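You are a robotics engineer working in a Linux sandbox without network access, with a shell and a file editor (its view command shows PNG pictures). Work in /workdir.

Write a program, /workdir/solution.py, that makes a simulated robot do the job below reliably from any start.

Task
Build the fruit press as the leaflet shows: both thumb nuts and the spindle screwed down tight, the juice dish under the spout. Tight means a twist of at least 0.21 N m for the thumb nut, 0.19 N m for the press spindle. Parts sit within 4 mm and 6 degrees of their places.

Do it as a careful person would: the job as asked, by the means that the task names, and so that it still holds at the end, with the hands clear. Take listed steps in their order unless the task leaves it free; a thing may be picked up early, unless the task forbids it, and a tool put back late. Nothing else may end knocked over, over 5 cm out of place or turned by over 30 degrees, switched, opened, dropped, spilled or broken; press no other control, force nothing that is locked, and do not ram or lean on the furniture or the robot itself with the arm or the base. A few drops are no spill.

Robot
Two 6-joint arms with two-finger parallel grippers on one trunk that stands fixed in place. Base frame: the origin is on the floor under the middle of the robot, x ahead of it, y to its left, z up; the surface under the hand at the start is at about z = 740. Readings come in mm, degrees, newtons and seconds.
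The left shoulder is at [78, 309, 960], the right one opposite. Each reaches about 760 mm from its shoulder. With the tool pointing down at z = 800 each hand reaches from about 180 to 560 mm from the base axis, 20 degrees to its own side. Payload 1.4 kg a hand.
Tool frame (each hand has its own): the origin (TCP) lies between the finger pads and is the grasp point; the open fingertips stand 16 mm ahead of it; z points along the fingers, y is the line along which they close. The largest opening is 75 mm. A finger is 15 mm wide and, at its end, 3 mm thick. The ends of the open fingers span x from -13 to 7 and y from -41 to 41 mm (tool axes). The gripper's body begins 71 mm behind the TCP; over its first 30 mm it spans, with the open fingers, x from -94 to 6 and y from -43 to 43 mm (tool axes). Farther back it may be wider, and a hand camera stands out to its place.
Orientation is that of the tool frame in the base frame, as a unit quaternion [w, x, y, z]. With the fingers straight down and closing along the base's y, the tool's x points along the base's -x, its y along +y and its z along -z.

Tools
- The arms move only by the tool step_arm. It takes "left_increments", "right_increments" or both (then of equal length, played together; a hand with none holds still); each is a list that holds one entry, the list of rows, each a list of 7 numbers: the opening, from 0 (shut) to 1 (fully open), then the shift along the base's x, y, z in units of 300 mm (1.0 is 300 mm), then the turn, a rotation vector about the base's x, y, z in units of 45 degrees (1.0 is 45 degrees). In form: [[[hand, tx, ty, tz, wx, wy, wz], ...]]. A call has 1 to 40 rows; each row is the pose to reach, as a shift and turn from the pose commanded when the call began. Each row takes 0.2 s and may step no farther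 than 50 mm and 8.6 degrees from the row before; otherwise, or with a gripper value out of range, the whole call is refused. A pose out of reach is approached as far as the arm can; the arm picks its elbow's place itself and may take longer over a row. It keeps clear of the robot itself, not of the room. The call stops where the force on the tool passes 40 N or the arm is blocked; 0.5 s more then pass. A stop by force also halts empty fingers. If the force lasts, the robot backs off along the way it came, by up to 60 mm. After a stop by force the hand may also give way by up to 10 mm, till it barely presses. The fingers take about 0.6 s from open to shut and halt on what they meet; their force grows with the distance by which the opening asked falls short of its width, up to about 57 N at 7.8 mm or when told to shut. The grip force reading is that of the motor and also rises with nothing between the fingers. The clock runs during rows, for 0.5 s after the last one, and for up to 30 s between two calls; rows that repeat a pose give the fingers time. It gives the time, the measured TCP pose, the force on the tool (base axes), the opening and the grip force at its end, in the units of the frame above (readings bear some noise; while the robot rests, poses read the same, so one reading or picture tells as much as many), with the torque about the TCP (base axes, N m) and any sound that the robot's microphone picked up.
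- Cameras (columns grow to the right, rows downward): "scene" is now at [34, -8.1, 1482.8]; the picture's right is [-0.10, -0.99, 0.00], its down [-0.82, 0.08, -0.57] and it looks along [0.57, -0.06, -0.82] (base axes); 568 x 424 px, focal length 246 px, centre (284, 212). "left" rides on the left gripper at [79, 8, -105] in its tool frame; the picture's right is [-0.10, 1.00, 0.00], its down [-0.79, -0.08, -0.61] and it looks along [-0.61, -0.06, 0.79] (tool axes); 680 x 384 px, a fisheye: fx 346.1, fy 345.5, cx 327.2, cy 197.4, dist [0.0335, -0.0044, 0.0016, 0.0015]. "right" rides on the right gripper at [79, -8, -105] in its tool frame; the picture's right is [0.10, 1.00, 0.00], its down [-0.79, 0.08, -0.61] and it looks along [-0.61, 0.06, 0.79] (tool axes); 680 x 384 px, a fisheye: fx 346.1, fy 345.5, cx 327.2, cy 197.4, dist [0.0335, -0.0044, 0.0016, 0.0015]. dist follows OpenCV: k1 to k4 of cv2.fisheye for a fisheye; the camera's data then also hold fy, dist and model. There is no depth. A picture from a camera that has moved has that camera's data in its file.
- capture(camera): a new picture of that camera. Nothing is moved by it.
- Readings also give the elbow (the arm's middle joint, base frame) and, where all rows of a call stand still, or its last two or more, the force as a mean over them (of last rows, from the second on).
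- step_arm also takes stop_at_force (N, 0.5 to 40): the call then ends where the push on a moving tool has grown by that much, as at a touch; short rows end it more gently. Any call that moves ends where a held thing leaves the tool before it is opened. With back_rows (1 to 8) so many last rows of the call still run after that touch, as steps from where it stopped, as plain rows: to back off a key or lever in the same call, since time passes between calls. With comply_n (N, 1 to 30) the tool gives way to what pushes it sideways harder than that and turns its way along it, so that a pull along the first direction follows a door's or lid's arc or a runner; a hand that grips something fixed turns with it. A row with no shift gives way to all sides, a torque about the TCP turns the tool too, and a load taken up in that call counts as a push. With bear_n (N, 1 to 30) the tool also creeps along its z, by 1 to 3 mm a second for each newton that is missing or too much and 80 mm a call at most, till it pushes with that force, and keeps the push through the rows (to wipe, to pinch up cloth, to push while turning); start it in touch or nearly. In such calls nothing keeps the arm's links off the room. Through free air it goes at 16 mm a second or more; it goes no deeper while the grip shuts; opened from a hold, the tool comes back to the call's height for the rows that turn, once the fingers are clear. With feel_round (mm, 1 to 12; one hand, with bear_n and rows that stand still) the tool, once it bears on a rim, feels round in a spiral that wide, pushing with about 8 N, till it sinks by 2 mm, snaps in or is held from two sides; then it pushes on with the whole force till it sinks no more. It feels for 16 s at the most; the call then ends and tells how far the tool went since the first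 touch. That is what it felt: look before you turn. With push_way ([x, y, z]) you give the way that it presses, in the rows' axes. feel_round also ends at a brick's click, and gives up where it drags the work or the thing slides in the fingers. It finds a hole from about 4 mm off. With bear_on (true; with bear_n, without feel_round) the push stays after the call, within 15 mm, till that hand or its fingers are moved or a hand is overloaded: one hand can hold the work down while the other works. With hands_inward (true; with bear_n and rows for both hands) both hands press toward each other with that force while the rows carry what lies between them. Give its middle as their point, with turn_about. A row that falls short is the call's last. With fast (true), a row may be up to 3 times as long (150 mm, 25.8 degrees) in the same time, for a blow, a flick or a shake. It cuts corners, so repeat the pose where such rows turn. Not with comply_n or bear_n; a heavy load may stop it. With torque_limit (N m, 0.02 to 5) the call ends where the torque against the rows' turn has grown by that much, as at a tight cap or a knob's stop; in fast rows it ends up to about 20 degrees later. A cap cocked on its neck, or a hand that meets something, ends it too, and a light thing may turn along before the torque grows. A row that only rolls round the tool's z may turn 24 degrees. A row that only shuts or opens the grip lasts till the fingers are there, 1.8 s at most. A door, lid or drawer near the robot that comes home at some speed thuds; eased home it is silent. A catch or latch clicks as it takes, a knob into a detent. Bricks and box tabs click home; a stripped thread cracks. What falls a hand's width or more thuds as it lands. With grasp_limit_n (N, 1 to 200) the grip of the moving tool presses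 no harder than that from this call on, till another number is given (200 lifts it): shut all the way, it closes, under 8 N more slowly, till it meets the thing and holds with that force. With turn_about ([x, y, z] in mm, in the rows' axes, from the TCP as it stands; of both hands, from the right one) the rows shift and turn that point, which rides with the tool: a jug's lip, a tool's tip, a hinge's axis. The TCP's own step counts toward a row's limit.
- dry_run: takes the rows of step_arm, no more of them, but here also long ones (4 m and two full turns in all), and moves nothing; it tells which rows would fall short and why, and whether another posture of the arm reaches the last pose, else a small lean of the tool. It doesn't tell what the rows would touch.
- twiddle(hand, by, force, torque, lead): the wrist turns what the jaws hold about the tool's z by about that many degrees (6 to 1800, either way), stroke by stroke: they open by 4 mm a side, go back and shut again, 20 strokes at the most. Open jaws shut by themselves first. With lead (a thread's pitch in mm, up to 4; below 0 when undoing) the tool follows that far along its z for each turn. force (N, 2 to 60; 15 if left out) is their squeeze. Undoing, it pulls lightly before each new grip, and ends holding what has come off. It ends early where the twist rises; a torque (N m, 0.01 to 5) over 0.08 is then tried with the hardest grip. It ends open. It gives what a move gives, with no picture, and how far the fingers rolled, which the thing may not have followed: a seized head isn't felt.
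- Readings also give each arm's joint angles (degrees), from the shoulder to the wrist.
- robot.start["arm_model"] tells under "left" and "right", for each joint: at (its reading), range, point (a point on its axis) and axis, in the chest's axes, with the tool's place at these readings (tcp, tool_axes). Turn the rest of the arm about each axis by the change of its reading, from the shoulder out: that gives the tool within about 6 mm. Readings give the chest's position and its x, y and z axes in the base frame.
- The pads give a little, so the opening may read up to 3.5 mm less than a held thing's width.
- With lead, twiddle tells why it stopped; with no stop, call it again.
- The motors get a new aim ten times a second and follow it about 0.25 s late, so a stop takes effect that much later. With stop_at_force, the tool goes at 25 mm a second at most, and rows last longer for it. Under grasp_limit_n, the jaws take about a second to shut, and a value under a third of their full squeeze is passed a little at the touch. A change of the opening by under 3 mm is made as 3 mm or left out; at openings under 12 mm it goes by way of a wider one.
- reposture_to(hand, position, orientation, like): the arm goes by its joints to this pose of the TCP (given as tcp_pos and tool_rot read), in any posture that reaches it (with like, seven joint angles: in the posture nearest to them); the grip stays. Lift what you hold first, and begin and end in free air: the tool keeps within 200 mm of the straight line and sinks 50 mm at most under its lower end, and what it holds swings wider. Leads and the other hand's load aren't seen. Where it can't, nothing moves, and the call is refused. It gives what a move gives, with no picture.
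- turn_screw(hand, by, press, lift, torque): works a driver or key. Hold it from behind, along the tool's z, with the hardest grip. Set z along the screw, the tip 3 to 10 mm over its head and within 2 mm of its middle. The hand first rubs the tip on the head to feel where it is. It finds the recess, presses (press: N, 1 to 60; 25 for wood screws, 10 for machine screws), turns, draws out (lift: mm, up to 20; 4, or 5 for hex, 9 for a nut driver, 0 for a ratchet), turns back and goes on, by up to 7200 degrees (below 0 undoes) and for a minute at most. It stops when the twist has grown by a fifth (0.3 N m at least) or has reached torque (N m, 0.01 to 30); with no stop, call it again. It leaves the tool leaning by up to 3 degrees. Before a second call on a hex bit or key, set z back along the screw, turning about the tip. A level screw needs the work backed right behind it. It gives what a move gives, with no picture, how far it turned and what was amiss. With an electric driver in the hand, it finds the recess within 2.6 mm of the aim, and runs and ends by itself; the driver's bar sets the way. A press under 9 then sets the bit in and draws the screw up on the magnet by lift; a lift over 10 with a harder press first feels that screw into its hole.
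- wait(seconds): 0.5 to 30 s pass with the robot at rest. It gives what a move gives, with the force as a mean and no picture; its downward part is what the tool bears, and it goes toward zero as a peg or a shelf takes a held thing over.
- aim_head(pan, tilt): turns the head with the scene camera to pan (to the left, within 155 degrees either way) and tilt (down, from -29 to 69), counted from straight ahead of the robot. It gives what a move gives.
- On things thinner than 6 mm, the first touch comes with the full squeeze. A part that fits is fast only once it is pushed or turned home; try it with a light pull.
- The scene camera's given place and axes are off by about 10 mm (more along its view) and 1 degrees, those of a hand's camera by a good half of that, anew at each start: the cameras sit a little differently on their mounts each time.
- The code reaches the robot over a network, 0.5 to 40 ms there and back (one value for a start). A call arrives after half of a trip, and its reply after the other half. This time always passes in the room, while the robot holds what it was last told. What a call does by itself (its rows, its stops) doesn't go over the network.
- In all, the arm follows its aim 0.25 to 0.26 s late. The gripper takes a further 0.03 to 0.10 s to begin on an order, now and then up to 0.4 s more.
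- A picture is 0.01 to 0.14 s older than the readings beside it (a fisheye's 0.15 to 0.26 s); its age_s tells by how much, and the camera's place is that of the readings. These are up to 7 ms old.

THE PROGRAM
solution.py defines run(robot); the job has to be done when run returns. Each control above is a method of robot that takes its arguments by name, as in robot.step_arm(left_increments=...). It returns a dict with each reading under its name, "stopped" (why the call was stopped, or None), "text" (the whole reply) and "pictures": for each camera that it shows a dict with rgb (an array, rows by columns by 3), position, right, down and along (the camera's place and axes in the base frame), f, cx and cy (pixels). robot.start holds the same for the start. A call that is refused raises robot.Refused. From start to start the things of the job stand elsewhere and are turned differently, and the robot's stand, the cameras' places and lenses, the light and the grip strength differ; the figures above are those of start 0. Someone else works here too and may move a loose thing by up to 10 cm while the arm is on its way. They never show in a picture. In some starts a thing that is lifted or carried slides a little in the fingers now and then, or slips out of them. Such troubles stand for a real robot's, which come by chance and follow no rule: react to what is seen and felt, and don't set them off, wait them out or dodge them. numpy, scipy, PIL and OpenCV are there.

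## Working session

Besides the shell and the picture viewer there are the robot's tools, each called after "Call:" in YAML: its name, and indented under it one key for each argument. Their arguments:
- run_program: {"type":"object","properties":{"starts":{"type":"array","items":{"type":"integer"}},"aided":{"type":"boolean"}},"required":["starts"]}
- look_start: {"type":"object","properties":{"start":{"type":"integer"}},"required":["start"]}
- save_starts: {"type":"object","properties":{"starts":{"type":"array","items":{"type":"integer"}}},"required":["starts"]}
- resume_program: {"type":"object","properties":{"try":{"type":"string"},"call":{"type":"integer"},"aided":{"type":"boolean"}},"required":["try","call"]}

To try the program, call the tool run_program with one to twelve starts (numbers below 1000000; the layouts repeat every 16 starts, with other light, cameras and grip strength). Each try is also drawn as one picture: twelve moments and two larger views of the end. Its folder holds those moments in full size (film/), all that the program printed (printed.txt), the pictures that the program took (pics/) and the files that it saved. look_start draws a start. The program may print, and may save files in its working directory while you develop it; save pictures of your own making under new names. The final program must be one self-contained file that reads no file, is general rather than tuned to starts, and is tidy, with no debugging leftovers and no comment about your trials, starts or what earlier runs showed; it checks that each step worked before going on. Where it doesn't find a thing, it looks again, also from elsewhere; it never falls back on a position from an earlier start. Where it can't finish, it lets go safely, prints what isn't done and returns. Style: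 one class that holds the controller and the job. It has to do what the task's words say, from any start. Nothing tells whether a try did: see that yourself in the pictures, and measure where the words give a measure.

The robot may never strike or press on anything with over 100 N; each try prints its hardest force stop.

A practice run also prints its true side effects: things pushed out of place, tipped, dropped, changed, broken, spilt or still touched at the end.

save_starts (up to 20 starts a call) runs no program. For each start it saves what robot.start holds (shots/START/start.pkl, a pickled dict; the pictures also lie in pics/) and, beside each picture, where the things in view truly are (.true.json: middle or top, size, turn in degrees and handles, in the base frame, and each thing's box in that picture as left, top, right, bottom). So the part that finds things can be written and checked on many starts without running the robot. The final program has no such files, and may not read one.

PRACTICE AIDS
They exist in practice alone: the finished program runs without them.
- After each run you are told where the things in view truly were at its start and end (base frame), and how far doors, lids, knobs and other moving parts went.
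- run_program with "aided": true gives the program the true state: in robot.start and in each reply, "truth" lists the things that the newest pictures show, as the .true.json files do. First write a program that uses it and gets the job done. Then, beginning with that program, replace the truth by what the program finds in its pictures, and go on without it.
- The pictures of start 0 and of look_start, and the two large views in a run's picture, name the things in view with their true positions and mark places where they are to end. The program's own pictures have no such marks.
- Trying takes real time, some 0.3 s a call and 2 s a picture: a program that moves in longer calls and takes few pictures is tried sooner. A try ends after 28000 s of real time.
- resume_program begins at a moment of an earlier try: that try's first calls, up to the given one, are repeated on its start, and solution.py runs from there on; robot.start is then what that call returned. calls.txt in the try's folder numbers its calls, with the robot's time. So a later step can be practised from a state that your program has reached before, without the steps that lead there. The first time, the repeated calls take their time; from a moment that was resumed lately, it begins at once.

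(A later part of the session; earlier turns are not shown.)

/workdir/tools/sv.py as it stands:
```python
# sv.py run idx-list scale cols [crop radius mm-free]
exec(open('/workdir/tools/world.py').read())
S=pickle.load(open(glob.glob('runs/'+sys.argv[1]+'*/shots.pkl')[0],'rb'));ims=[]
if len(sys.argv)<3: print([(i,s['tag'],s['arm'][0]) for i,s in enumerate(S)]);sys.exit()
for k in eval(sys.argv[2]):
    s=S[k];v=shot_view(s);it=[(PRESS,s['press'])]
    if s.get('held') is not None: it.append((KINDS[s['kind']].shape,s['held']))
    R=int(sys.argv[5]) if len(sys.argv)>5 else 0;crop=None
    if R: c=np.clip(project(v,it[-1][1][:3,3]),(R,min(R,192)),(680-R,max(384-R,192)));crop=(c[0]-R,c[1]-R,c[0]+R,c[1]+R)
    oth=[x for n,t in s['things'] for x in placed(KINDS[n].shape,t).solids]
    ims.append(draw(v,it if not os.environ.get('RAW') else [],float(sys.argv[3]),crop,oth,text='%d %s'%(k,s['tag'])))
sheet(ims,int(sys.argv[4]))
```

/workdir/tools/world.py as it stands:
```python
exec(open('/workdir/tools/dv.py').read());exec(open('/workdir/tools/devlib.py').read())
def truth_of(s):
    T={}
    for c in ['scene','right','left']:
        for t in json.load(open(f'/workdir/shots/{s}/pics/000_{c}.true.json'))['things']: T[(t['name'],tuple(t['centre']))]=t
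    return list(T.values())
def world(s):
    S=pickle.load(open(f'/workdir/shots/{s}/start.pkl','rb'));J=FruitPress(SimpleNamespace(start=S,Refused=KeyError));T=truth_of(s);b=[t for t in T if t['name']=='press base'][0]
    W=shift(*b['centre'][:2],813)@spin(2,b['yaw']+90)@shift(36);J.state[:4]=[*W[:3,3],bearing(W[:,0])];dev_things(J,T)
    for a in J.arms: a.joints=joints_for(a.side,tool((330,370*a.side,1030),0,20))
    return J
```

Call:
run_program:
  starts: [56,63,49,57,59,64,65,66,67,68,70,71]

```text
start 56: the program ran to its end; ended at 1848 s after 920 calls; force stops 0; side effects: none; picture: runs/050_start56/film.png
truly, at the start (base frame, mm): press base middle [477.0, 3.0, 836.0], turned -92.0 degrees; beech stave middle [570.0, 406.0, 787.0], turned -88.0 degrees; beech stave middle [572.0, 356.0, 787.0], turned -88.0 degrees; beech stave middle [574.0, 306.0, 787.0], turned -88.0 degrees; beech stave middle [576.0, 256.0, 787.0], turned -88.0 degrees; beech stave middle [578.0, 206.0, 787.0], turned -88.0 degrees; beech stave middle [505.0, 403.0, 787.0], turned -88.0 degrees; beech stave middle [507.0, 354.0, 787.0], turned -88.0 degrees; beech stave middle [509.0, 304.0, 787.0], turned -88.0 degrees; beech stave middle [511.0, 254.0, 787.0], turned -88.0 degrees; beech stave middle [513.0, 204.0, 787.0], turned -88.0 degrees; steel hoop middle [391.0, 249.0, 752.0], turned -88.0 degrees; pressing plate middle [544.0, -227.0, 789.0], turned -90.0 degrees; cross beam middle [367.0, -315.0, 753.0], turned -87.0 degrees; juice dish middle [356.0, 480.0, 756.0], turned 29.0 degrees; thumb nut middle [444.0, -194.0, 754.0], turned -62.0 degrees
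truly, at the end (base frame, mm): press base middle [477.0, 3.0, 836.0], turned -92.0 degrees; beech stave middle [553.0, 29.0, 842.0], turned 123.0 degrees; beech stave middle [562.0, 0.0, 842.0], turned -93.0 degrees; beech stave middle [473.0, 32.0, 842.0], turned -128.0 degrees; beech stave middle [525.0, -46.0, 842.0], turned -164.0 degrees; beech stave middle [552.0, -29.0, 842.0], turned -128.0 degrees; beech stave middle [498.0, 49.0, 842.0], turned -164.0 degrees; beech stave middle [470.0, -26.0, 842.0], turned 124.0 degrees; beech stave middle [464.0, 3.0, 843.0], turned -92.0 degrees; beech stave middle [495.0, -46.0, 842.0], turned -20.0 degrees; beech stave middle [529.0, 48.0, 842.0], turned -20.0 degrees; steel hoop middle [511.0, 1.0, 880.0], turned -16.0 degrees; pressing plate middle [511.0, 3.0, 858.0], turned -88.0 degrees; cross beam middle [512.0, 1.0, 913.0], turned -92.0 degrees; juice dish middle [404.0, 6.0, 771.0], turned 135.0 degrees; thumb nut middle [516.0, 106.0, 930.0], turned -118.0 degrees
The thumb nut is tight at 0.46 N m.
The thumb nut is tight at 0.58 N m.
The spindle is tight at 0.60 N m.
The fruit press is built.

start 63: the program ran to its end; ended at 1988 s after 974 calls; force stops 0; side effects: none; picture: runs/050_start63/film.png
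truly, at the start (base frame, mm): press base middle [434.0, -39.0, 836.0], turned -91.0 degrees; beech stave middle [518.0, 360.0, 787.0], turned -90.0 degrees; beech stave middle [518.0, 310.0, 787.0], turned -90.0 degrees; beech stave middle [518.0, 260.0, 787.0], turned -90.0 degrees; beech stave middle [518.0, 210.0, 787.0], turned -90.0 degrees; beech stave middle [518.0, 160.0, 787.0], turned -90.0 degrees; beech stave middle [453.0, 360.0, 787.0], turned -90.0 degrees; beech stave middle [453.0, 310.0, 787.0], turned -90.0 degrees; beech stave middle [453.0, 260.0, 787.0], turned -90.0 degrees; beech stave middle [453.0, 210.0, 787.0], turned -90.0 degrees; beech stave middle [453.0, 160.0, 787.0], turned -90.0 degrees; steel hoop middle [344.0, 187.0, 752.0], turned 157.0 degrees; pressing plate middle [494.0, -268.0, 789.0], turned -92.0 degrees; cross beam middle [296.0, -330.0, 753.0], turned -92.0 degrees; juice dish middle [307.0, 370.0, 761.0], turned -131.0 degrees; thumb nut middle [379.0, -273.0, 754.0], turned -92.0 degrees
truly, at the end (base frame, mm): press base middle [434.0, -39.0, 836.0], turned -91.0 degrees; beech stave middle [419.0, -39.0, 842.0], turned 89.0 degrees; beech stave middle [509.0, -69.0, 842.0], turned -127.0 degrees; beech stave middle [484.0, -87.0, 842.0], turned -163.0 degrees; beech stave middle [429.0, -68.0, 842.0], turned -55.0 degrees; beech stave middle [510.0, -10.0, 842.0], turned -55.0 degrees; beech stave middle [519.0, -40.0, 842.0], turned 89.0 degrees; beech stave middle [429.0, -9.0, 842.0], turned -127.0 degrees; beech stave middle [453.0, -86.0, 842.0], turned -19.0 degrees; beech stave middle [455.0, 9.0, 842.0], turned 18.0 degrees; beech stave middle [485.0, 9.0, 842.0], turned -19.0 degrees; steel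 hoop middle [470.0, -40.0, 880.0], turned 95.0 degrees; pressing plate middle [470.0, -37.0, 858.0], turned -88.0 degrees; cross beam middle [470.0, -40.0, 913.0], turned -91.0 degrees; juice dish middle [362.0, -38.0, 771.0], turned 11.0 degrees; thumb nut middle [468.0, -144.0, 930.0], turned -140.0 degrees
Trying again: the spindle is not where it was.
The thumb nut is tight at 0.64 N m.
The thumb nut is tight at 0.71 N m.
The spindle is tight at 0.60 N m.
The fruit press is built.

start 49: the program ran to its end; ended at 1727 s after 831 calls; force stops 0; side effects: none; picture: runs/050_start49/film.png
truly, at the start (base frame, mm): press base middle [487.0, -35.0, 836.0], turned -94.0 degrees; beech stave middle [573.0, 357.0, 787.0], turned -89.0 degrees; beech stave middle [574.0, 307.0, 787.0], turned -89.0 degrees; beech stave middle [574.0, 257.0, 787.0], turned -89.0 degrees; beech stave middle [575.0, 207.0, 787.0], turned -89.0 degrees; beech stave middle [575.0, 157.0, 787.0], turned -89.0 degrees; beech stave middle [508.0, 357.0, 787.0], turned -89.0 degrees; beech stave middle [509.0, 307.0, 787.0], turned -89.0 degrees; beech stave middle [509.0, 257.0, 787.0], turned -89.0 degrees; beech stave middle [510.0, 207.0, 787.0], turned -89.0 degrees; beech stave middle [510.0, 157.0, 787.0], turned -89.0 degrees; steel hoop middle [390.0, 205.0, 752.0], turned -89.0 degrees; pressing plate middle [538.0, -270.0, 789.0], turned -90.0 degrees; cross beam middle [343.0, -340.0, 753.0], turned -90.0 degrees; juice dish middle [409.0, 362.0, 761.0], turned 60.0 degrees; thumb nut middle [442.0, -240.0, 754.0], turned -23.0 degrees
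truly, at the end (base frame, mm): press base middle [487.0, -35.0, 836.0], turned -94.0 degrees; beech stave middle [472.0, -34.0, 842.0], turned -94.0 degrees; beech stave middle [560.0, -70.0, 842.0], turned -130.0 degrees; beech stave middle [571.0, -41.0, 842.0], turned -94.0 degrees; beech stave middle [484.0, -6.0, 842.0], turned -130.0 degrees; beech stave middle [534.0, -86.0, 842.0], turned -166.0 degrees; beech stave middle [564.0, -11.0, 842.0], turned 122.0 degrees; beech stave middle [479.0, -64.0, 842.0], turned 122.0 degrees; beech stave middle [503.0, -84.0, 842.0], turned -22.0 degrees; beech stave middle [541.0, 9.0, 842.0], turned -22.0 degrees; beech stave middle [510.0, 11.0, 842.0], turned 14.0 degrees; steel hoop middle [520.0, -37.0, 880.0], turned -156.0 degrees; pressing plate middle [520.0, -38.0, 858.0], turned -93.0 degrees; cross beam middle [522.0, -38.0, 913.0], turned -95.0 degrees; juice dish middle [416.0, -31.0, 771.0], turned -173.0 degrees; thumb nut middle [514.0, -142.0, 930.0], turned -51.0 degrees
The thumb nut is tight at 0.62 N m.
The thumb nut is tight at 0.76 N m.
The spindle is tight at 0.69 N m.
The fruit press is built.

start 57: the program ran to its end; ended at 2077 s after 1023 calls; force stops 0; side effects: none; picture: runs/050_start57/film.png
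truly, at the start (base frame, mm): press base middle [451.0, -33.0, 836.0], turned -87.0 degrees; beech stave middle [568.0, 360.0, 787.0], turned -90.0 degrees; beech stave middle [568.0, 310.0, 787.0], turned -90.0 degrees; beech stave middle [568.0, 260.0, 787.0], turned -90.0 degrees; beech stave middle [568.0, 210.0, 787.0], turned -90.0 degrees; beech stave middle [568.0, 160.0, 787.0], turned -90.0 degrees; beech stave middle [503.0, 360.0, 787.0], turned -90.0 degrees; beech stave middle [503.0, 310.0, 787.0], turned -90.0 degrees; beech stave middle [503.0, 260.0, 787.0], turned -90.0 degrees; beech stave middle [503.0, 210.0, 787.0], turned -90.0 degrees; beech stave middle [503.0, 160.0, 787.0], turned -90.0 degrees; steel hoop middle [383.0, 210.0, 752.0], turned -90.0 degrees; pressing plate middle [553.0, -289.0, 789.0], turned -95.0 degrees; cross beam middle [353.0, -343.0, 753.0], turned -95.0 degrees; juice dish middle [406.0, 438.0, 756.0], turned -145.0 degrees; thumb nut middle [454.0, -262.0, 754.0], turned 145.0 degrees
truly, at the end (base frame, mm): press base middle [451.0, -33.0, 836.0], turned -87.0 degrees; beech stave middle [536.0, -29.0, 842.0], turned -87.0 degrees; beech stave middle [436.0, -34.0, 842.0], turned -86.0 degrees; beech stave middle [528.0, -58.0, 842.0], turned -123.0 degrees; beech stave middle [444.0, -4.0, 842.0], turned -123.0 degrees; beech stave middle [504.0, -78.0, 842.0], turned -159.0 degrees; beech stave middle [468.0, 15.0, 842.0], turned -159.0 degrees; beech stave middle [447.0, -63.0, 842.0], turned 129.0 degrees; beech stave middle [524.0, 0.0, 842.0], turned -51.0 degrees; beech stave middle [473.0, -79.0, 842.0], turned -16.0 degrees; beech stave middle [499.0, 17.0, 842.0], turned -15.0 degrees; steel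 hoop middle [486.0, -32.0, 880.0], turned -137.0 degrees; pressing plate middle [486.0, -31.0, 858.0], turned -90.0 degrees; cross beam middle [486.0, -31.0, 913.0], turned -87.0 degrees; juice dish middle [381.0, -35.0, 771.0], turned -36.0 degrees; thumb nut middle [480.0, 74.0, 930.0], turned 173.0 degrees
The thumb nut is tight at 0.65 N m.
The thumb nut is tight at 0.58 N m.
The spindle is tight at 0.62 N m.
The fruit press is built.

start 59: the program ran to its end; ended at 1887 s after 938 calls; force stops 0; side effects: none; picture: runs/050_start59/film.png
truly, at the start (base frame, mm): press base middle [482.0, -36.0, 836.0], turned -90.0 degrees; beech stave middle [568.0, 367.0, 787.0], turned -86.0 degrees; beech stave middle [572.0, 317.0, 787.0], turned -86.0 degrees; beech stave middle [575.0, 267.0, 787.0], turned -86.0 degrees; beech stave middle [579.0, 217.0, 787.0], turned -86.0 degrees; beech stave middle [583.0, 167.0, 787.0], turned -86.0 degrees; beech stave middle [503.0, 362.0, 787.0], turned -86.0 degrees; beech stave middle [507.0, 312.0, 787.0], turned -86.0 degrees; beech stave middle [511.0, 262.0, 787.0], turned -86.0 degrees; beech stave middle [514.0, 212.0, 787.0], turned -86.0 degrees; beech stave middle [518.0, 162.0, 787.0], turned -86.0 degrees; steel hoop middle [425.0, 191.0, 752.0], turned 99.0 degrees; pressing plate middle [539.0, -258.0, 789.0], turned -90.0 degrees; cross beam middle [343.0, -326.0, 753.0], turned -90.0 degrees; juice dish middle [443.0, 345.0, 761.0], turned -54.0 degrees; thumb nut middle [414.0, -238.0, 754.0], turned -38.0 degrees
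truly, at the end (base frame, mm): press base middle [482.0, -36.0, 836.0], turned -90.0 degrees; beech stave middle [533.0, -84.0, 842.0], turned -162.0 degrees; beech stave middle [558.0, -65.0, 842.0], turned -126.0 degrees; beech stave middle [467.0, -36.0, 842.0], turned -90.0 degrees; beech stave middle [477.0, -6.0, 842.0], turned -126.0 degrees; beech stave middle [567.0, -36.0, 842.0], turned -90.0 degrees; beech stave middle [557.0, -7.0, 842.0], turned 126.0 degrees; beech stave middle [476.0, -65.0, 842.0], turned -54.0 degrees; beech stave middle [502.0, 12.0, 842.0], turned 18.0 degrees; beech stave middle [533.0, 12.0, 842.0], turned -18.0 degrees; beech stave middle [502.0, -84.0, 842.0], turned -18.0 degrees; steel hoop middle [516.0, -35.0, 880.0], turned 40.0 degrees; pressing plate middle [515.0, -35.0, 858.0], turned -89.0 degrees; cross beam middle [517.0, -35.0, 913.0], turned -90.0 degrees; juice dish middle [409.0, -36.0, 771.0], turned 55.0 degrees; thumb nut middle [517.0, -141.0, 930.0], turned -63.0 degrees
Trying again: the stave is not where it was.
The thumb nut is tight at 0.86 N m.
The thumb nut is tight at 0.61 N m.
The spindle is tight at 0.81 N m.
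The fruit press is built.

start 64: the program ran to its end; ended at 1744 s after 876 calls; force stops 0; side effects: none; picture: runs/050_start64/film.png
truly, at the start (base frame, mm): press base middle [480.0, -47.0, 836.0], turned -89.0 degrees; beech stave middle [580.0, 358.0, 787.0], turned -87.0 degrees; beech stave middle [583.0, 308.0, 787.0], turned -87.0 degrees; beech stave middle [585.0, 258.0, 787.0], turned -87.0 degrees; beech stave middle [587.0, 208.0, 787.0], turned -87.0 degrees; beech stave middle [590.0, 158.0, 787.0], turned -87.0 degrees; beech stave middle [515.0, 355.0, 787.0], turned -87.0 degrees; beech stave middle [518.0, 305.0, 787.0], turned -87.0 degrees; beech stave middle [520.0, 255.0, 787.0], turned -87.0 degrees; beech stave middle [522.0, 205.0, 787.0], turned -87.0 degrees; beech stave middle [525.0, 155.0, 787.0], turned -87.0 degrees; steel hoop middle [403.0, 200.0, 752.0], turned -87.0 degrees; pressing plate middle [538.0, -270.0, 789.0], turned -90.0 degrees; cross beam middle [343.0, -340.0, 753.0], turned -90.0 degrees; juice dish middle [408.0, 438.0, 756.0], turned -65.0 degrees; thumb nut middle [300.0, -164.0, 749.0], turned 96.0 degrees
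truly, at the end (base frame, mm): press base middle [480.0, -47.0, 836.0], turned -89.0 degrees; beech stave middle [473.0, -18.0, 842.0], turned -125.0 degrees; beech stave middle [556.0, -75.0, 842.0], turned -125.0 degrees; beech stave middle [531.0, -94.0, 842.0], turned -161.0 degrees; beech stave middle [565.0, -45.0, 842.0], turned -88.0 degrees; beech stave middle [465.0, -48.0, 842.0], turned -89.0 degrees; beech stave middle [555.0, -16.0, 842.0], turned 127.0 degrees; beech stave middle [475.0, -77.0, 842.0], turned -53.0 degrees; beech stave middle [529.0, 1.0, 842.0], turned -17.0 degrees; beech stave middle [498.0, 1.0, 842.0], turned 19.0 degrees; beech stave middle [500.0, -95.0, 842.0], turned -17.0 degrees; steel hoop middle [514.0, -47.0, 880.0], turned -24.0 degrees; pressing plate middle [513.0, -46.0, 858.0], turned -84.0 degrees; cross beam middle [514.0, -46.0, 913.0], turned -89.0 degrees; juice dish middle [407.0, -50.0, 771.0], turned 45.0 degrees; thumb nut middle [517.0, -152.0, 930.0], turned -32.0 degrees
The thumb nut is tight at 0.68 N m.
The thumb nut is tight at 0.53 N m.
The spindle is tight at 0.51 N m.
The fruit press is built.

start 65: the program ran to its end; ended at 1920 s after 967 calls; force stops 0; side effects: none; picture: runs/050_start65/film.png
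truly, at the start (base frame, mm): press base middle [487.0, -35.0, 836.0], turned -94.0 degrees; beech stave middle [573.0, 357.0, 787.0], turned -89.0 degrees; beech stave middle [573.0, 307.0, 787.0], turned -89.0 degrees; beech stave middle [574.0, 257.0, 787.0], turned -89.0 degrees; beech stave middle [575.0, 207.0, 787.0], turned -89.0 degrees; beech stave middle [575.0, 157.0, 787.0], turned -89.0 degrees; beech stave middle [508.0, 357.0, 787.0], turned -89.0 degrees; beech stave middle [508.0, 307.0, 787.0], turned -89.0 degrees; beech stave middle [509.0, 257.0, 787.0], turned -89.0 degrees; beech stave middle [510.0, 207.0, 787.0], turned -89.0 degrees; beech stave middle [510.0, 157.0, 787.0], turned -89.0 degrees; steel hoop middle [390.0, 206.0, 752.0], turned -89.0 degrees; pressing plate middle [538.0, -270.0, 789.0], turned -90.0 degrees; cross beam middle [343.0, -340.0, 753.0], turned -90.0 degrees; juice dish middle [409.0, 362.0, 761.0], turned 60.0 degrees; thumb nut middle [442.0, -240.0, 754.0], turned -23.0 degrees
truly, at the end (base frame, mm): press base middle [487.0, -35.0, 836.0], turned -94.0 degrees; beech stave middle [472.0, -34.0, 842.0], turned -94.0 degrees; beech stave middle [560.0, -69.0, 842.0], turned -130.0 degrees; beech stave middle [534.0, -86.0, 842.0], turned -167.0 degrees; beech stave middle [484.0, -5.0, 842.0], turned -130.0 degrees; beech stave middle [564.0, -11.0, 842.0], turned -59.0 degrees; beech stave middle [479.0, -64.0, 842.0], turned 122.0 degrees; beech stave middle [571.0, -41.0, 842.0], turned -94.0 degrees; beech stave middle [503.0, -84.0, 842.0], turned -23.0 degrees; beech stave middle [510.0, 11.0, 842.0], turned 14.0 degrees; beech stave middle [541.0, 9.0, 842.0], turned -22.0 degrees; steel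 hoop middle [520.0, -37.0, 880.0], turned -119.0 degrees; pressing plate middle [519.0, -38.0, 858.0], turned -92.0 degrees; cross beam middle [521.0, -38.0, 913.0], turned -94.0 degrees; juice dish middle [415.0, -29.0, 771.0], turned -151.0 degrees; thumb nut middle [514.0, -142.0, 930.0], turned -52.0 degrees
The thumb nut is tight at 0.69 N m.
The thumb nut is tight at 0.65 N m.
Trying again: the spindle is not where it was.
The spindle is tight at 0.65 N m.
Trying again: the juice dish is not where it was.
The fruit press is built.

start 66: the program ran to its end; ended at 1827 s after 944 calls; force stops 0; side effects: none; picture: runs/050_start66/film.png
truly, at the start (base frame, mm): press base middle [507.0, 20.0, 836.0], turned -92.0 degrees; beech stave middle [576.0, 418.0, 787.0], turned -90.0 degrees; beech stave middle [576.0, 368.0, 787.0], turned -90.0 degrees; beech stave middle [576.0, 318.0, 787.0], turned -90.0 degrees; beech stave middle [576.0, 268.0, 787.0], turned -90.0 degrees; beech stave middle [576.0, 218.0, 787.0], turned -90.0 degrees; beech stave middle [511.0, 418.0, 787.0], turned -90.0 degrees; beech stave middle [511.0, 368.0, 787.0], turned -90.0 degrees; beech stave middle [511.0, 318.0, 787.0], turned -90.0 degrees; beech stave middle [511.0, 268.0, 787.0], turned -90.0 degrees; beech stave middle [511.0, 218.0, 787.0], turned -90.0 degrees; steel hoop middle [391.0, 267.0, 752.0], turned -90.0 degrees; pressing plate middle [538.0, -220.0, 789.0], turned -90.0 degrees; cross beam middle [343.0, -290.0, 753.0], turned -90.0 degrees; juice dish middle [374.0, 419.0, 761.0], turned -144.0 degrees; thumb nut middle [416.0, -169.0, 754.0], turned -87.0 degrees
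truly, at the end (base frame, mm): press base middle [507.0, 20.0, 836.0], turned -92.0 degrees; beech stave middle [492.0, 21.0, 842.0], turned -92.0 degrees; beech stave middle [593.0, 17.0, 842.0], turned -92.0 degrees; beech stave middle [556.0, -30.0, 842.0], turned -164.0 degrees; beech stave middle [503.0, 50.0, 842.0], turned -129.0 degrees; beech stave middle [581.0, -12.0, 842.0], turned -128.0 degrees; beech stave middle [525.0, -28.0, 842.0], turned 160.0 degrees; beech stave middle [528.0, 67.0, 842.0], turned -164.0 degrees; beech stave middle [501.0, -9.0, 842.0], turned 124.0 degrees; beech stave middle [584.0, 47.0, 842.0], turned -57.0 degrees; beech stave middle [560.0, 66.0, 842.0], turned -21.0 degrees; steel hoop middle [543.0, 18.0, 880.0], turned 159.0 degrees; pressing plate middle [540.0, 20.0, 858.0], turned -64.0 degrees; cross beam middle [542.0, 20.0, 913.0], turned -92.0 degrees; juice dish middle [436.0, 22.0, 771.0], turned -18.0 degrees; thumb nut middle [546.0, 124.0, 930.0], turned -158.0 degrees
The thumb nut is tight at 0.78 N m.
The thumb nut is tight at 0.64 N m.
Trying again: the spindle is not where it was.
The spindle is tight at 0.57 N m.
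The fruit press is built.

start 67: the program ran to its end; ended at 1705 s after 831 calls; force stops 0; side effects: none; picture: runs/050_start67/film.png
truly, at the start (base frame, mm): press base middle [420.0, -39.0, 836.0], turned -97.0 degrees; beech stave middle [518.0, 360.0, 787.0], turned -90.0 degrees; beech stave middle [518.0, 310.0, 787.0], turned -90.0 degrees; beech stave middle [518.0, 260.0, 787.0], turned -90.0 degrees; beech stave middle [518.0, 210.0, 787.0], turned -90.0 degrees; beech stave middle [518.0, 160.0, 787.0], turned -90.0 degrees; beech stave middle [453.0, 360.0, 787.0], turned -90.0 degrees; beech stave middle [453.0, 310.0, 787.0], turned -90.0 degrees; beech stave middle [453.0, 260.0, 787.0], turned -90.0 degrees; beech stave middle [453.0, 210.0, 787.0], turned -90.0 degrees; beech stave middle [453.0, 160.0, 787.0], turned -90.0 degrees; steel hoop middle [350.0, 202.0, 752.0], turned -157.0 degrees; pressing plate middle [507.0, -274.0, 789.0], turned -89.0 degrees; cross beam middle [312.0, -346.0, 753.0], turned -89.0 degrees; juice dish middle [287.0, 345.0, 761.0], turned -169.0 degrees; thumb nut middle [406.0, -234.0, 754.0], turned 23.0 degrees
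truly, at the end (base frame, mm): press base middle [420.0, -39.0, 836.0], turned -97.0 degrees; beech stave middle [491.0, -77.0, 842.0], turned -133.0 degrees; beech stave middle [464.0, -92.0, 842.0], turned -169.0 degrees; beech stave middle [433.0, -89.0, 842.0], turned -25.0 degrees; beech stave middle [444.0, 6.0, 842.0], turned 11.0 degrees; beech stave middle [411.0, -68.0, 842.0], turned 121.0 degrees; beech stave middle [405.0, -38.0, 842.0], turned 84.0 degrees; beech stave middle [498.0, -19.0, 842.0], turned -61.0 degrees; beech stave middle [417.0, -10.0, 842.0], turned -133.0 degrees; beech stave middle [475.0, 2.0, 842.0], turned -25.0 degrees; steel hoop middle [453.0, -42.0, 880.0], turned 112.0 degrees; pressing plate middle [455.0, -42.0, 858.0], turned -94.0 degrees; cross beam middle [455.0, -42.0, 913.0], turned -97.0 degrees; juice dish middle [349.0, -30.0, 771.0], turned 6.0 degrees; thumb nut middle [466.0, 61.0, 930.0], turned -63.0 degrees; thumb nut middle [442.0, -148.0, 930.0], turned 150.0 degrees
The thumb nut is tight at 0.69 N m.
The thumb nut is tight at 0.58 N m.
The spindle is tight at 0.64 N m.
The fruit press is built.
A hand could not be cleared: there is no free way for the right arm.

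start 68: the program ran to its end; ended at 1799 s after 864 calls; force stops 0; side effects: none; picture: runs/050_start68/film.png
truly, at the start (base frame, mm): press base middle [407.0, -88.0, 836.0], turned -84.0 degrees; beech stave middle [520.0, 319.0, 787.0], turned -89.0 degrees; beech stave middle [521.0, 269.0, 787.0], turned -89.0 degrees; beech stave middle [522.0, 219.0, 787.0], turned -89.0 degrees; beech stave middle [523.0, 169.0, 787.0], turned -89.0 degrees; beech stave middle [524.0, 119.0, 787.0], turned -89.0 degrees; beech stave middle [455.0, 318.0, 787.0], turned -89.0 degrees; beech stave middle [456.0, 268.0, 787.0], turned -89.0 degrees; beech stave middle [457.0, 218.0, 787.0], turned -89.0 degrees; beech stave middle [458.0, 168.0, 787.0], turned -89.0 degrees; beech stave middle [459.0, 118.0, 787.0], turned -89.0 degrees; steel hoop middle [338.0, 165.0, 752.0], turned -89.0 degrees; pressing plate middle [488.0, -320.0, 789.0], turned -90.0 degrees; cross beam middle [293.0, -390.0, 753.0], turned -90.0 degrees; juice dish middle [345.0, 284.0, 761.0], turned 44.0 degrees; thumb nut middle [395.0, -308.0, 754.0], turned 92.0 degrees
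truly, at the end (base frame, mm): press base middle [407.0, -88.0, 836.0], turned -84.0 degrees; beech stave middle [462.0, -130.0, 842.0], turned -156.0 degrees; beech stave middle [485.0, -109.0, 842.0], turned -120.0 degrees; beech stave middle [491.0, -79.0, 842.0], turned -84.0 degrees; beech stave middle [405.0, -118.0, 842.0], turned -48.0 degrees; beech stave middle [392.0, -90.0, 842.0], turned -84.0 degrees; beech stave middle [421.0, -39.0, 842.0], turned 24.0 degrees; beech stave middle [399.0, -60.0, 842.0], turned -120.0 degrees; beech stave middle [478.0, -51.0, 842.0], turned -48.0 degrees; beech stave middle [452.0, -36.0, 842.0], turned -12.0 degrees; beech stave middle [431.0, -133.0, 842.0], turned -12.0 degrees; steel hoop middle [443.0, -86.0, 880.0], turned -158.0 degrees; pressing plate middle [441.0, -83.0, 858.0], turned -82.0 degrees; cross beam middle [442.0, -84.0, 913.0], turned -84.0 degrees; juice dish middle [336.0, -97.0, 771.0], turned -117.0 degrees; thumb nut middle [453.0, -189.0, 930.0], turned 87.0 degrees
The thumb nut is tight at 0.64 N m.
The thumb nut is tight at 0.79 N m.
Trying again: the spindle is not where it was.
The spindle is tight at 0.73 N m.
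The fruit press is built.

start 70: the program ran to its end; ended at 1005 s after 551 calls; force stops 0; side effects: press beam is still touched; picture: runs/050_start70/film.png
truly, at the start (base frame, mm): press base middle [499.0, -8.0, 836.0], turned -6.0 degrees; beech stave middle [576.0, 420.0, 787.0], turned -89.0 degrees; beech stave middle [577.0, 370.0, 787.0], turned -89.0 degrees; beech stave middle [578.0, 320.0, 787.0], turned -89.0 degrees; beech stave middle [579.0, 270.0, 787.0], turned -89.0 degrees; beech stave middle [581.0, 220.0, 787.0], turned -89.0 degrees; beech stave middle [511.0, 419.0, 787.0], turned -89.0 degrees; beech stave middle [512.0, 369.0, 787.0], turned -89.0 degrees; beech stave middle [513.0, 319.0, 787.0], turned -89.0 degrees; beech stave middle [514.0, 269.0, 787.0], turned -89.0 degrees; beech stave middle [516.0, 219.0, 787.0], turned -89.0 degrees; steel hoop middle [384.0, 250.0, 752.0], turned -34.0 degrees; pressing plate middle [533.0, -231.0, 789.0], turned 42.0 degrees; cross beam middle [343.0, -290.0, 753.0], turned -90.0 degrees; juice dish middle [347.0, 426.0, 761.0], turned 78.0 degrees; thumb nut middle [282.0, -307.0, 749.0], turned 111.0 degrees
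truly, at the end (base frame, mm): press base middle [499.0, -8.0, 836.0], turned -6.0 degrees; beech stave middle [498.0, -23.0, 843.0], turned 175.0 degrees; beech stave middle [508.0, 77.0, 842.0], turned 174.0 degrees; beech stave middle [478.0, 69.0, 843.0], turned -150.0 degrees; beech stave middle [458.0, 47.0, 843.0], turned -114.0 degrees; beech stave middle [548.0, 7.0, 842.0], turned -114.0 degrees; beech stave middle [528.0, -16.0, 842.0], turned -150.0 degrees; beech stave middle [536.0, 64.0, 842.0], turned 139.0 degrees; beech stave middle [469.0, -10.0, 842.0], turned 139.0 degrees; beech stave middle [455.0, 17.0, 843.0], turned -78.0 degrees; beech stave middle [552.0, 38.0, 842.0], turned -77.0 degrees; steel hoop middle [503.0, 29.0, 881.0], turned 150.0 degrees; pressing plate middle [502.0, 27.0, 858.0], turned 57.0 degrees; cross beam middle [319.0, -378.0, 1020.0], turned -21.0 degrees; juice dish middle [347.0, 426.0, 761.0], turned 78.0 degrees; thumb nut middle [282.0, -307.0, 749.0], turned 111.0 degrees
Trying again: the cross beam does not go in.
Trying again: there is no place to set the cross beam down.
Trying again: there is no place to set the cross beam down.
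Trying again: there is no place to set the cross beam down.
Trying again: there is no place to set the cross beam down.
Giving up, as there is no place to set the cross beam down. Not done: cross beam, thumb nut, thumb nut, spindle, juice dish.
A hand could not be cleared: there is no place to set the cross beam down.

start 71: the program ran to its end; ended at 1820 s after 875 calls; force stops 0; side effects: none; picture: runs/050_start71/film.png
truly, at the start (base frame, mm): press base middle [433.0, -40.0, 836.0], turned -90.0 degrees; beech stave middle [512.0, 365.0, 787.0], turned -87.0 degrees; beech stave middle [515.0, 315.0, 787.0], turned -87.0 degrees; beech stave middle [517.0, 265.0, 787.0], turned -87.0 degrees; beech stave middle [520.0, 215.0, 787.0], turned -87.0 degrees; beech stave middle [523.0, 165.0, 787.0], turned -87.0 degrees; beech stave middle [447.0, 362.0, 787.0], turned -87.0 degrees; beech stave middle [450.0, 312.0, 787.0], turned -87.0 degrees; beech stave middle [452.0, 262.0, 787.0], turned -87.0 degrees; beech stave middle [455.0, 212.0, 787.0], turned -87.0 degrees; beech stave middle [458.0, 162.0, 787.0], turned -87.0 degrees; steel hoop middle [336.0, 185.0, 752.0], turned -30.0 degrees; pressing plate middle [505.0, -255.0, 789.0], turned -90.0 degrees; cross beam middle [310.0, -326.0, 753.0], turned -90.0 degrees; juice dish middle [380.0, 369.0, 761.0], turned -112.0 degrees; thumb nut middle [416.0, -212.0, 754.0], turned 129.0 degrees
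truly, at the end (base frame, mm): press base middle [433.0, -40.0, 836.0], turned -90.0 degrees; beech stave middle [509.0, -69.0, 842.0], turned -126.0 degrees; beech stave middle [483.0, -87.0, 842.0], turned -162.0 degrees; beech stave middle [418.0, -40.0, 842.0], turned -90.0 degrees; beech stave middle [428.0, -69.0, 842.0], turned -54.0 degrees; beech stave middle [518.0, -40.0, 842.0], turned -90.0 degrees; beech stave middle [508.0, -10.0, 842.0], turned 126.0 degrees; beech stave middle [428.0, -11.0, 842.0], turned 54.0 degrees; beech stave middle [453.0, -88.0, 842.0], turned -16.0 degrees; beech stave middle [452.0, 8.0, 842.0], turned 18.0 degrees; beech stave middle [483.0, 7.0, 842.0], turned -18.0 degrees; steel hoop middle [468.0, -39.0, 880.0], turned -67.0 degrees; pressing plate middle [469.0, -39.0, 858.0], turned -88.0 degrees; cross beam middle [468.0, -39.0, 913.0], turned -90.0 degrees; juice dish middle [362.0, -40.0, 771.0], turned 16.0 degrees; thumb nut middle [468.0, 65.0, 930.0], turned 47.0 degrees
The thumb nut is tight at 0.58 N m.
The thumb nut is tight at 0.51 N m.
The spindle is tight at 0.61 N m.
The fruit press is built.
```

```bash
cd /workdir; n=$(grep -n "==  cross" runs/050_start70/out.txt | head -1 | cut -d: -f1); sed -n "$((n-4)),$((n+62))p" runs/050_start70/out.txt | cut -c1-175; echo; tail -12 runs/050_start67/out.txt | cut -c1-170
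```

```text
down [ 1.7 -2.3  1.6 -0.7 -0.5 -0.1]
inspect pressing plate 0.85 75 [-1.1  2.7  0.9  0.7  0.8  0.1] #135 #136
inspect hoop 0.75 138 [1.4 0.4 0.1 0.4 0.  0. ] #137 #138
CHECK s12 call 471 t 847.50
==  cross beam right w 36 tilt 50.00 pinch [ 0.  0. 13.] room 6.37 at [0. 0.] t 847.50
sight cross beam 0.83 63 [ 1.67  0.88 -3.03  0.13 -0.17  0.15] #139
sight cross beam 0.80 65 [-1.69  2.18  0.71  0.35  0.29  0.12] #140
 home [ 1.14  0.37 -1.48]
 home [-1.19 -0.5  -1.78]
 home [-1.79 -0.77 -1.34]
grasp [-0.9  1.5 -0.8 -0.2  0.  -0.1] w 35.00
 press 0.00 0
 see r False True 0.82 84 grip [-0.3  0.  -0.3 -0.7 -0.2 -0.5] sd [0.7 0.8 0.7] #141
 press 0.90 36
 see r True True 0.71 77 grip [-0.3  0.  -0.3 -0.5 -0.1 -0.7] sd [0.5 0.6 0.5] #142
 press 0.85 72
 see l True True 0.74 93 grip [-0.1  0.1 -0.1 -0.5 -0.  -0.7] sd [0.5 0.6 0.4] #143
 press 0.71 75
 see l True True 0.75 46 grip [ 0.   0.  -0.1 -0.6 -0.  -0.7] sd [0.4 0.5 0.3] #144
 press 0.76 35
 see r True True 0.80 86 grip [-0.2 -0.  -0.2 -0.6 -0.  -0.8] sd [0.3 0.4 0.3] #145
lined up [ 1.6 -1.9 43.1 -0.7 -0.6 -0.1]
circled [ 1.3 -1.5 39.6 -0.7 -0.7 -0.1] trim [0. 0. 0.] F [-0.6, -0.7, -5.3]
circled [ 0.6 -0.7 28.3 -0.6 -0.7 -0. ] trim [-1.04  1.16  0.  ] F [-0.1, -0.2, -4.3]
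circled [ 0.6 -0.7 27.3 -0.8 -0.8 -0.2] trim [-1.04  1.16  0.  ] F [-0.9, -0.6, -2.9]
 press 0.71 24
 see r True True 0.75 80 grip [-0.2 -0.  -0.6 -0.8  0.8 -1. ] sd [0.4 0.4 0.5] #146
entered [ 1.  -1.  27.1 -0.1 -0.4  0.1] needs 23.80
 press 0.91 77
 see l True True 0.77 96 grip [ 0.4 -0.   0.2 -0.8  1.1 -0.9] sd [0.5 0.7 0.5] #147
 press 0.80 84
 see l True True 0.74 45 grip [ 0.6 -0.   0.2 -0.9  1.  -1. ] sd [0.4 0.7 0.4] #148
 press 0.92 44
 see r True True 0.72 78 grip [ 0.1 -0.  -0.3 -0.9  0.9 -1. ] sd [0.3 0.4 0.3] #149
lined up [ 2.  -1.9 36.7  0.  -0.4  0.2]
circled [ 1.3 -0.9 37.8 -0.4 -0.5  0.1] trim [0. 0. 0.] F [4.4, 3.8, -4.5]
circled [ 0.6 -0.8 27.2 -0.7 -0.7  0. ] trim [-1.06  0.69  0.  ] F [0.7, -0.3, -4.0]
circled [ 0.8 -1.2 27.5 -1.1 -1.1  0. ] trim [-1.06  0.69  0.  ] F [-0.7, 0.7, -2.8]
 press 0.94 34
 see r True True 0.80 86 grip [ 0.2  0.  -0.7 -1.   1.9 -1.4] sd [0.4 0.5 0.5] #150
entered [ 1.3 -1.2 27.2 -0.2 -0.4  0.3] needs 23.80
 press 0.82 70
 see l True True 0.69 86 grip [ 0.6  0.1 -0.5 -1.   2.2 -1.3] sd [0.5 0.8 0.5] #151
 press 0.78 86
 see l True True 0.61 38 grip [ 1.  -0.  -0.6 -1.2  2.  -1.5] sd [0.4 0.8 0.4] #152
 press 0.77 37
 see r True True 0.78 83 grip [ 0.5  0.  -0.6 -1.1  2.  -1.6] sd [0.4 0.4 0.3] #153
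lined up [ 1.  -0.9 38.6 -0.2 -0.2  0.1]
circled [ 1.4 -2.  37.  -0.6 -0.5 -0. ] trim [0. 0. 0.] F [1.5, 0.0, -5.5]
circled [-0.3 -0.6 26.7 -0.6 -0.6 -0.1] trim [-1.08  1.63  0.  ] F [0.1, 1.4, -2.2]
circled [ 0.8 -0.3 26.8 -0.8 -0.7 -0.1] trim [-1.08  1.63  0.  ] F [0.2, -0.1, -3.7]
 press 0.83 30
 see r True True 0.73 52 grip [ 0.7  0.2 -1.4 -1.4  2.8 -1.8] sd [0.4 0.5 0.5] #154
entered [ 0.7  0.1 26.6 -0.1 -0.4  0.2] needs 23.80
 press 0.85 72
 see l True True 0.72 89 grip [ 0.8  0.2 -1.2 -1.5  3.  -1.6] sd [0.5 0.8 0.5] #155
 press 0.79 82
 see l True True 0.70 44 grip [ 1.1  0.1 -1.3 -1.6  2.9 -1.7] sd [0.4 0.8 0.4] #156
 press 0.85 41
 see r True True 0.61 43 grip [ 0.9  0.2 -1.6 -1.7  2.8 -1.7] sd [0.3 0.5 0.3] #157
lined up [ 1.7 -0.8 37.1 -0.1 -0.7  0.2]
circled [ 2.  -2.3 38.8 -0.7 -0.6  0.1] trim [0. 0. 0.] F [1.1, 1.3, -4.7]
circled [-0.1 -1.  27.9 -0.8 -0.8 -0.2] trim [-1.59  1.83  0.  ] F [0.1, 0.7, -4.1]
circled [ 1.7 -1.1 28.2 -1.3 -1.1 -0. ] trim [-1.59  1.83  0.  ] F [0.7, 0.9, -3.1]
 press 0.89 32
 see r True True 0.65 45 grip [ 1.2  0.3 -2.2 -2.   3.9 -1.8] sd [0.5 0.8 0.5] #158
entered [ 2.2 -0.5 27.8 -0.2 -0.8  0.2] needs 23.80

 see l True True 0.71 30 grip [-0.3  0.4 -0.4 -0.6 -0.7 -0.3] sd [1.  0.8 0.6] #197
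 press 0.79 108
 see r True False 0.00 0 grip [-0.3  0.4 -0.4 -0.6 -0.7 -0.3] sd [1.  0.8 0.6] #198
slid [0.73 0.28 0.59]
inspect juice dish 0.55 50 [-0.2  0.8  1.1  1.   1.6 -0. ] #199 #200
CHECK s17 call 825 t 1691.20
   [827 step_arm stopped=None] right hand out of reach, approached as far as the arm can: row 1 (row 1: the arm would meet the robot's body; short by 9.0 mm and 3.0 degre
late right [-249.8   279.67 -105.25    4.16  -26.     15.29]
   [830 step_arm stopped=None] right hand out of reach, approached as far as the arm can: row 1 (row 1: the arm would meet the robot's body; short by 9.0 mm and 3.0 degre
late right [-249.8   279.67 -105.25    4.16  -26.     15.29]
END 1705.50
real 2744
```

```bash
cd /workdir; n=$(grep -n "==  cross" runs/050_start70/out.txt | head -1 | cut -d: -f1); sed -n "$((n+63)),\$p" runs/050_start70/out.txt | cut -c1-175; python tools/sv.py 050_start70 "[146,147,148,150,154,158]" 0.8 3
```

```text
TROUBLE the cross beam does not go in t 983.20
TROUBLE there is no place to set the cross beam down t 985.40
TROUBLE there is no place to set the cross beam down t 987.60
TROUBLE there is no place to set the cross beam down t 989.90
TROUBLE there is no place to set the cross beam down t 992.30
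TROUBLE there is no place to set the cross beam down t 994.80
END 1005.20
real 1489Traceback (most recent call last):
  File "/workdir/tools/sv.py", line 11, in <module>
    ims.append(draw(v,it if not os.environ.get('RAW') else [],float(sys.argv[3]),crop,oth,text='%d %s'%(k,s['tag'])))
               ~~~~^^^^^^^^^^^^^^^^^^^^^^^^^^^^^^^^^^^^^^^^^^^^^^^^^^^^^^^^^^^^^^^^^^^^^^^^^^^^^^^^^^^^^^^^^^^^^^^^^
  File "<string>", line 13, in draw
AttributeError: 'types.SimpleNamespace' object has no attribute 'index'
```

View /workdir/view/a.png

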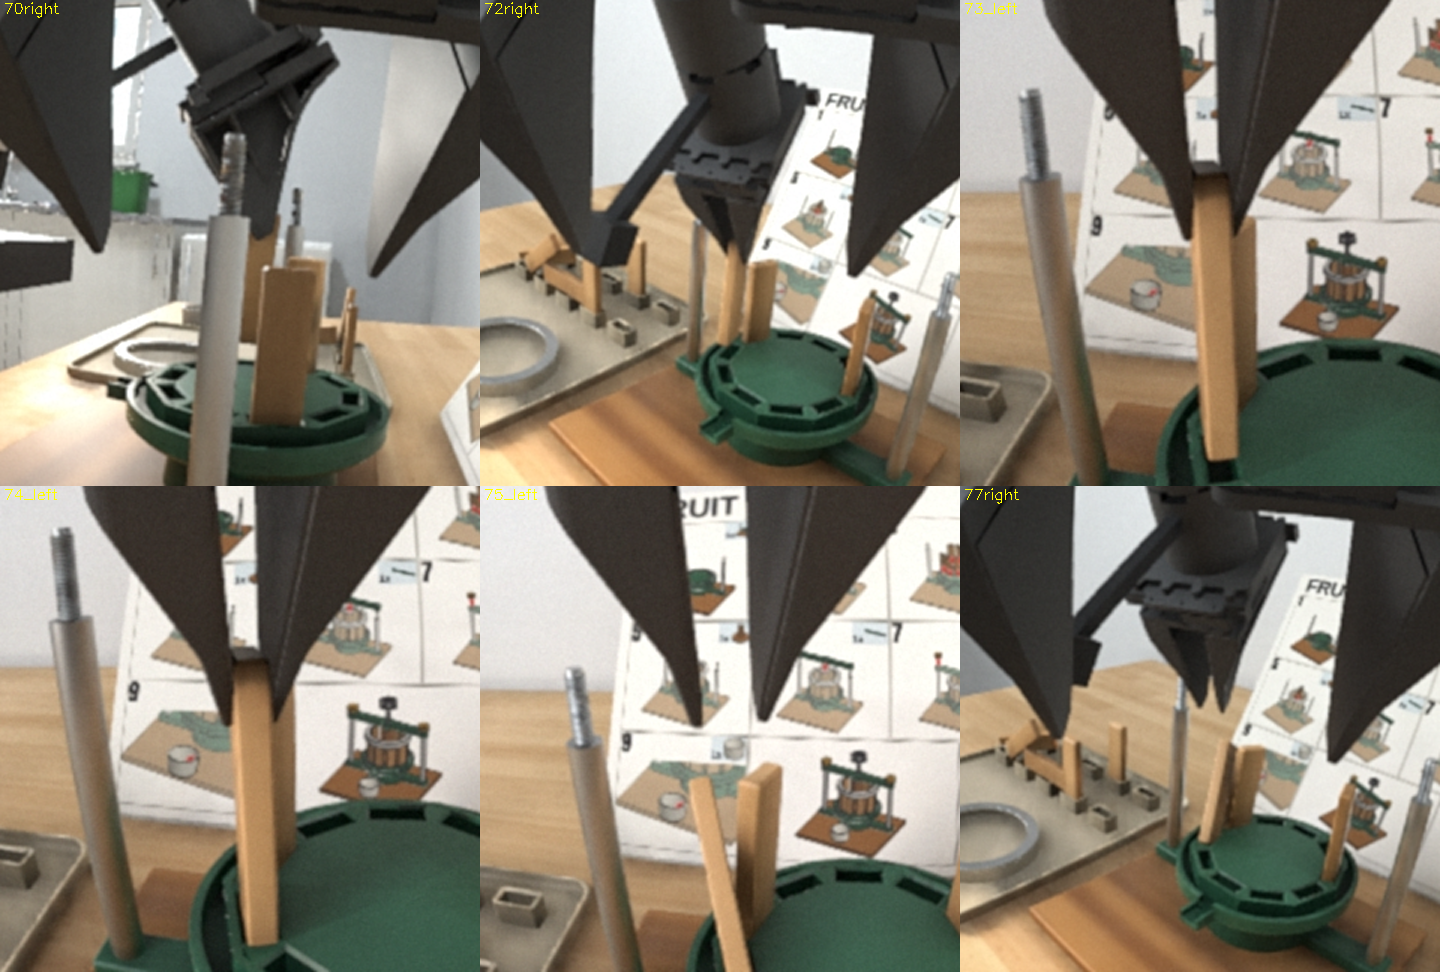

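```bash
cd /workdir; cat tools/dv.py | head -30; sed -n '/^def visible_edges/,/^def edge_frames/p' src/c_vision.py
```

```text
# dev utilities on top of src/
import pickle,json,time,sys,glob,os
for _f in sorted(['x']): exec(compile(''.join(open(f).read()+'\n' for f in sorted(glob.glob('/workdir/src/[a-y]_*.py'))),'src','exec'))
np.set_printoptions(precision=2,suppress=True,linewidth=170)
def given(c):
    R=np.array([c['right'],c['down'],c['along']],float).T;u,_,v=np.linalg.svd(R);return pose(c['position'],u@v)
def tcp(r,h): q=r[h+'_tool_rot'];return pose(r[h+'_tcp_pos'],Rotation.from_quat([*q[1:],q[0]]).as_matrix())
def draw(view,items,sc=2,crop=None,others=(),text=''):
    im=cv2.resize(np.clip(view.rgb,0,255).astype(np.uint8)[:,:,::-1],None,fx=sc,fy=sc,interpolation=cv2.INTER_CUBIC).copy()
    for k,(th,t) in enumerate(items):
        m=match_edges(view,th,t,others,3)
        if m is None: continue
        miss,merit,st=nearest_peaks(m,np.zeros(len(m.index)),1)
        for u,e,s_ in zip(m.pixels,miss,st):
            c=(0,255,255) if abs(e)<1.2 and s_>.3 else (255,0,255)
            cv2.circle(im,tuple(((u+.5)*sc*16-8).round().astype(int).tolist()),int(9*max(1,sc/2)),c,-1,cv2.LINE_AA,4)
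    if crop is not None: x0,y0,x1,y1=[int(v*sc) for v in crop];im=im[max(y0,0):y1,max(x0,0):x1]
    if view.dist is not None: im=im[::-1,::-1].copy()
    cv2.putText(im,text,(4,14),0,.5,(255,0,0),1)
    return im
def sheet(ims,cols,out='view/a.png'):
    H=max(i.shape[0] for i in ims);W=max(i.shape[1] for i in ims)
    ims=[cv2.copyMakeBorder(i,0,H-i.shape[0],0,W-i.shape[1],0) for i in ims]
    while len(ims)%cols: ims.append(ims[0]*0)
    cv2.imwrite(out,np.vstack([np.hstack(ims[i:i+cols]) for i in range(0,len(ims),cols)]))
def shot_view(s):
    v=make_view(dict(rgb=s['rgb'],f=s['lens'][0],fy=s['lens'][1],cx=s['lens'][2],cy=s['lens'][3],dist=s['dist']),s['place']);v.cover=s['cover'].astype(float);return v
def visible_edges(view, thing, t, others=()):
    """Indices of the edge samples of a thing at pose t that the view shows."""
    eye = apply(inverse(t), view.place[:3, 3])
    edges = thing.edges
    towards = unit(eye - edges[:, :3])
    front_a = (towards * edges[:, 9:12]).sum(1) > 0
    front_b = (towards * edges[:, 12:15]).sum(1) > 0
    index = np.flatnonzero(np.where(edges[:, 16] > 0, front_a & front_b, front_a ^ front_b))
    index = index[np.abs((towards[index] * edges[index, 3:6]).sum(1)) < 0.97]
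    index = index[in_picture(view, project(view, apply(t, edges[index, :3])))]
    if thing.solids and len(index):
        inward = edges[index, 6:9]
        inward = unit(inward - towards[index] * (inward * towards[index]).sum(1, keepdims=True))
        near = edges[index, :3] + towards[index] * 2.5 - inward * 0.8 * (edges[index, 16:] == 0)
        enter, leave = crossings(thing.solids, eye, near, -0.4)
        hit, cues = enter < leave, np.array([cue for _, cue in thing.solids])
        alike = (cues == edges[index, 15:16]) & (cues != ANY) & (edges[index, 16:] == 0)
        index = index[~(hit & ((enter < 1) | alike)).any(axis=1)]
    points = apply(t, edges[index, :3] + towards[index] * 3)
    return index[~hidden(others, view.cover, view.place[:3, 3], points)]


def edge_frames(view, edges, t):
```

```bash
cd /workdir; sed -i 's/len(m.index)/len(m.pixels)/' tools/dv.py; python tools/sv.py 050_start70 "[146,147,148,158]" 1.1 2
```

```text
Traceback (most recent call last):
  File "/workdir/tools/sv.py", line 11, in <module>
    ims.append(draw(v,it if not os.environ.get('RAW') else [],float(sys.argv[3]),crop,oth,text='%d %s'%(k,s['tag'])))
               ~~~~^^^^^^^^^^^^^^^^^^^^^^^^^^^^^^^^^^^^^^^^^^^^^^^^^^^^^^^^^^^^^^^^^^^^^^^^^^^^^^^^^^^^^^^^^^^^^^^^^
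  File "<string>", line 13, in draw
AttributeError: 'types.SimpleNamespace' object has no attribute 'pixels'
```

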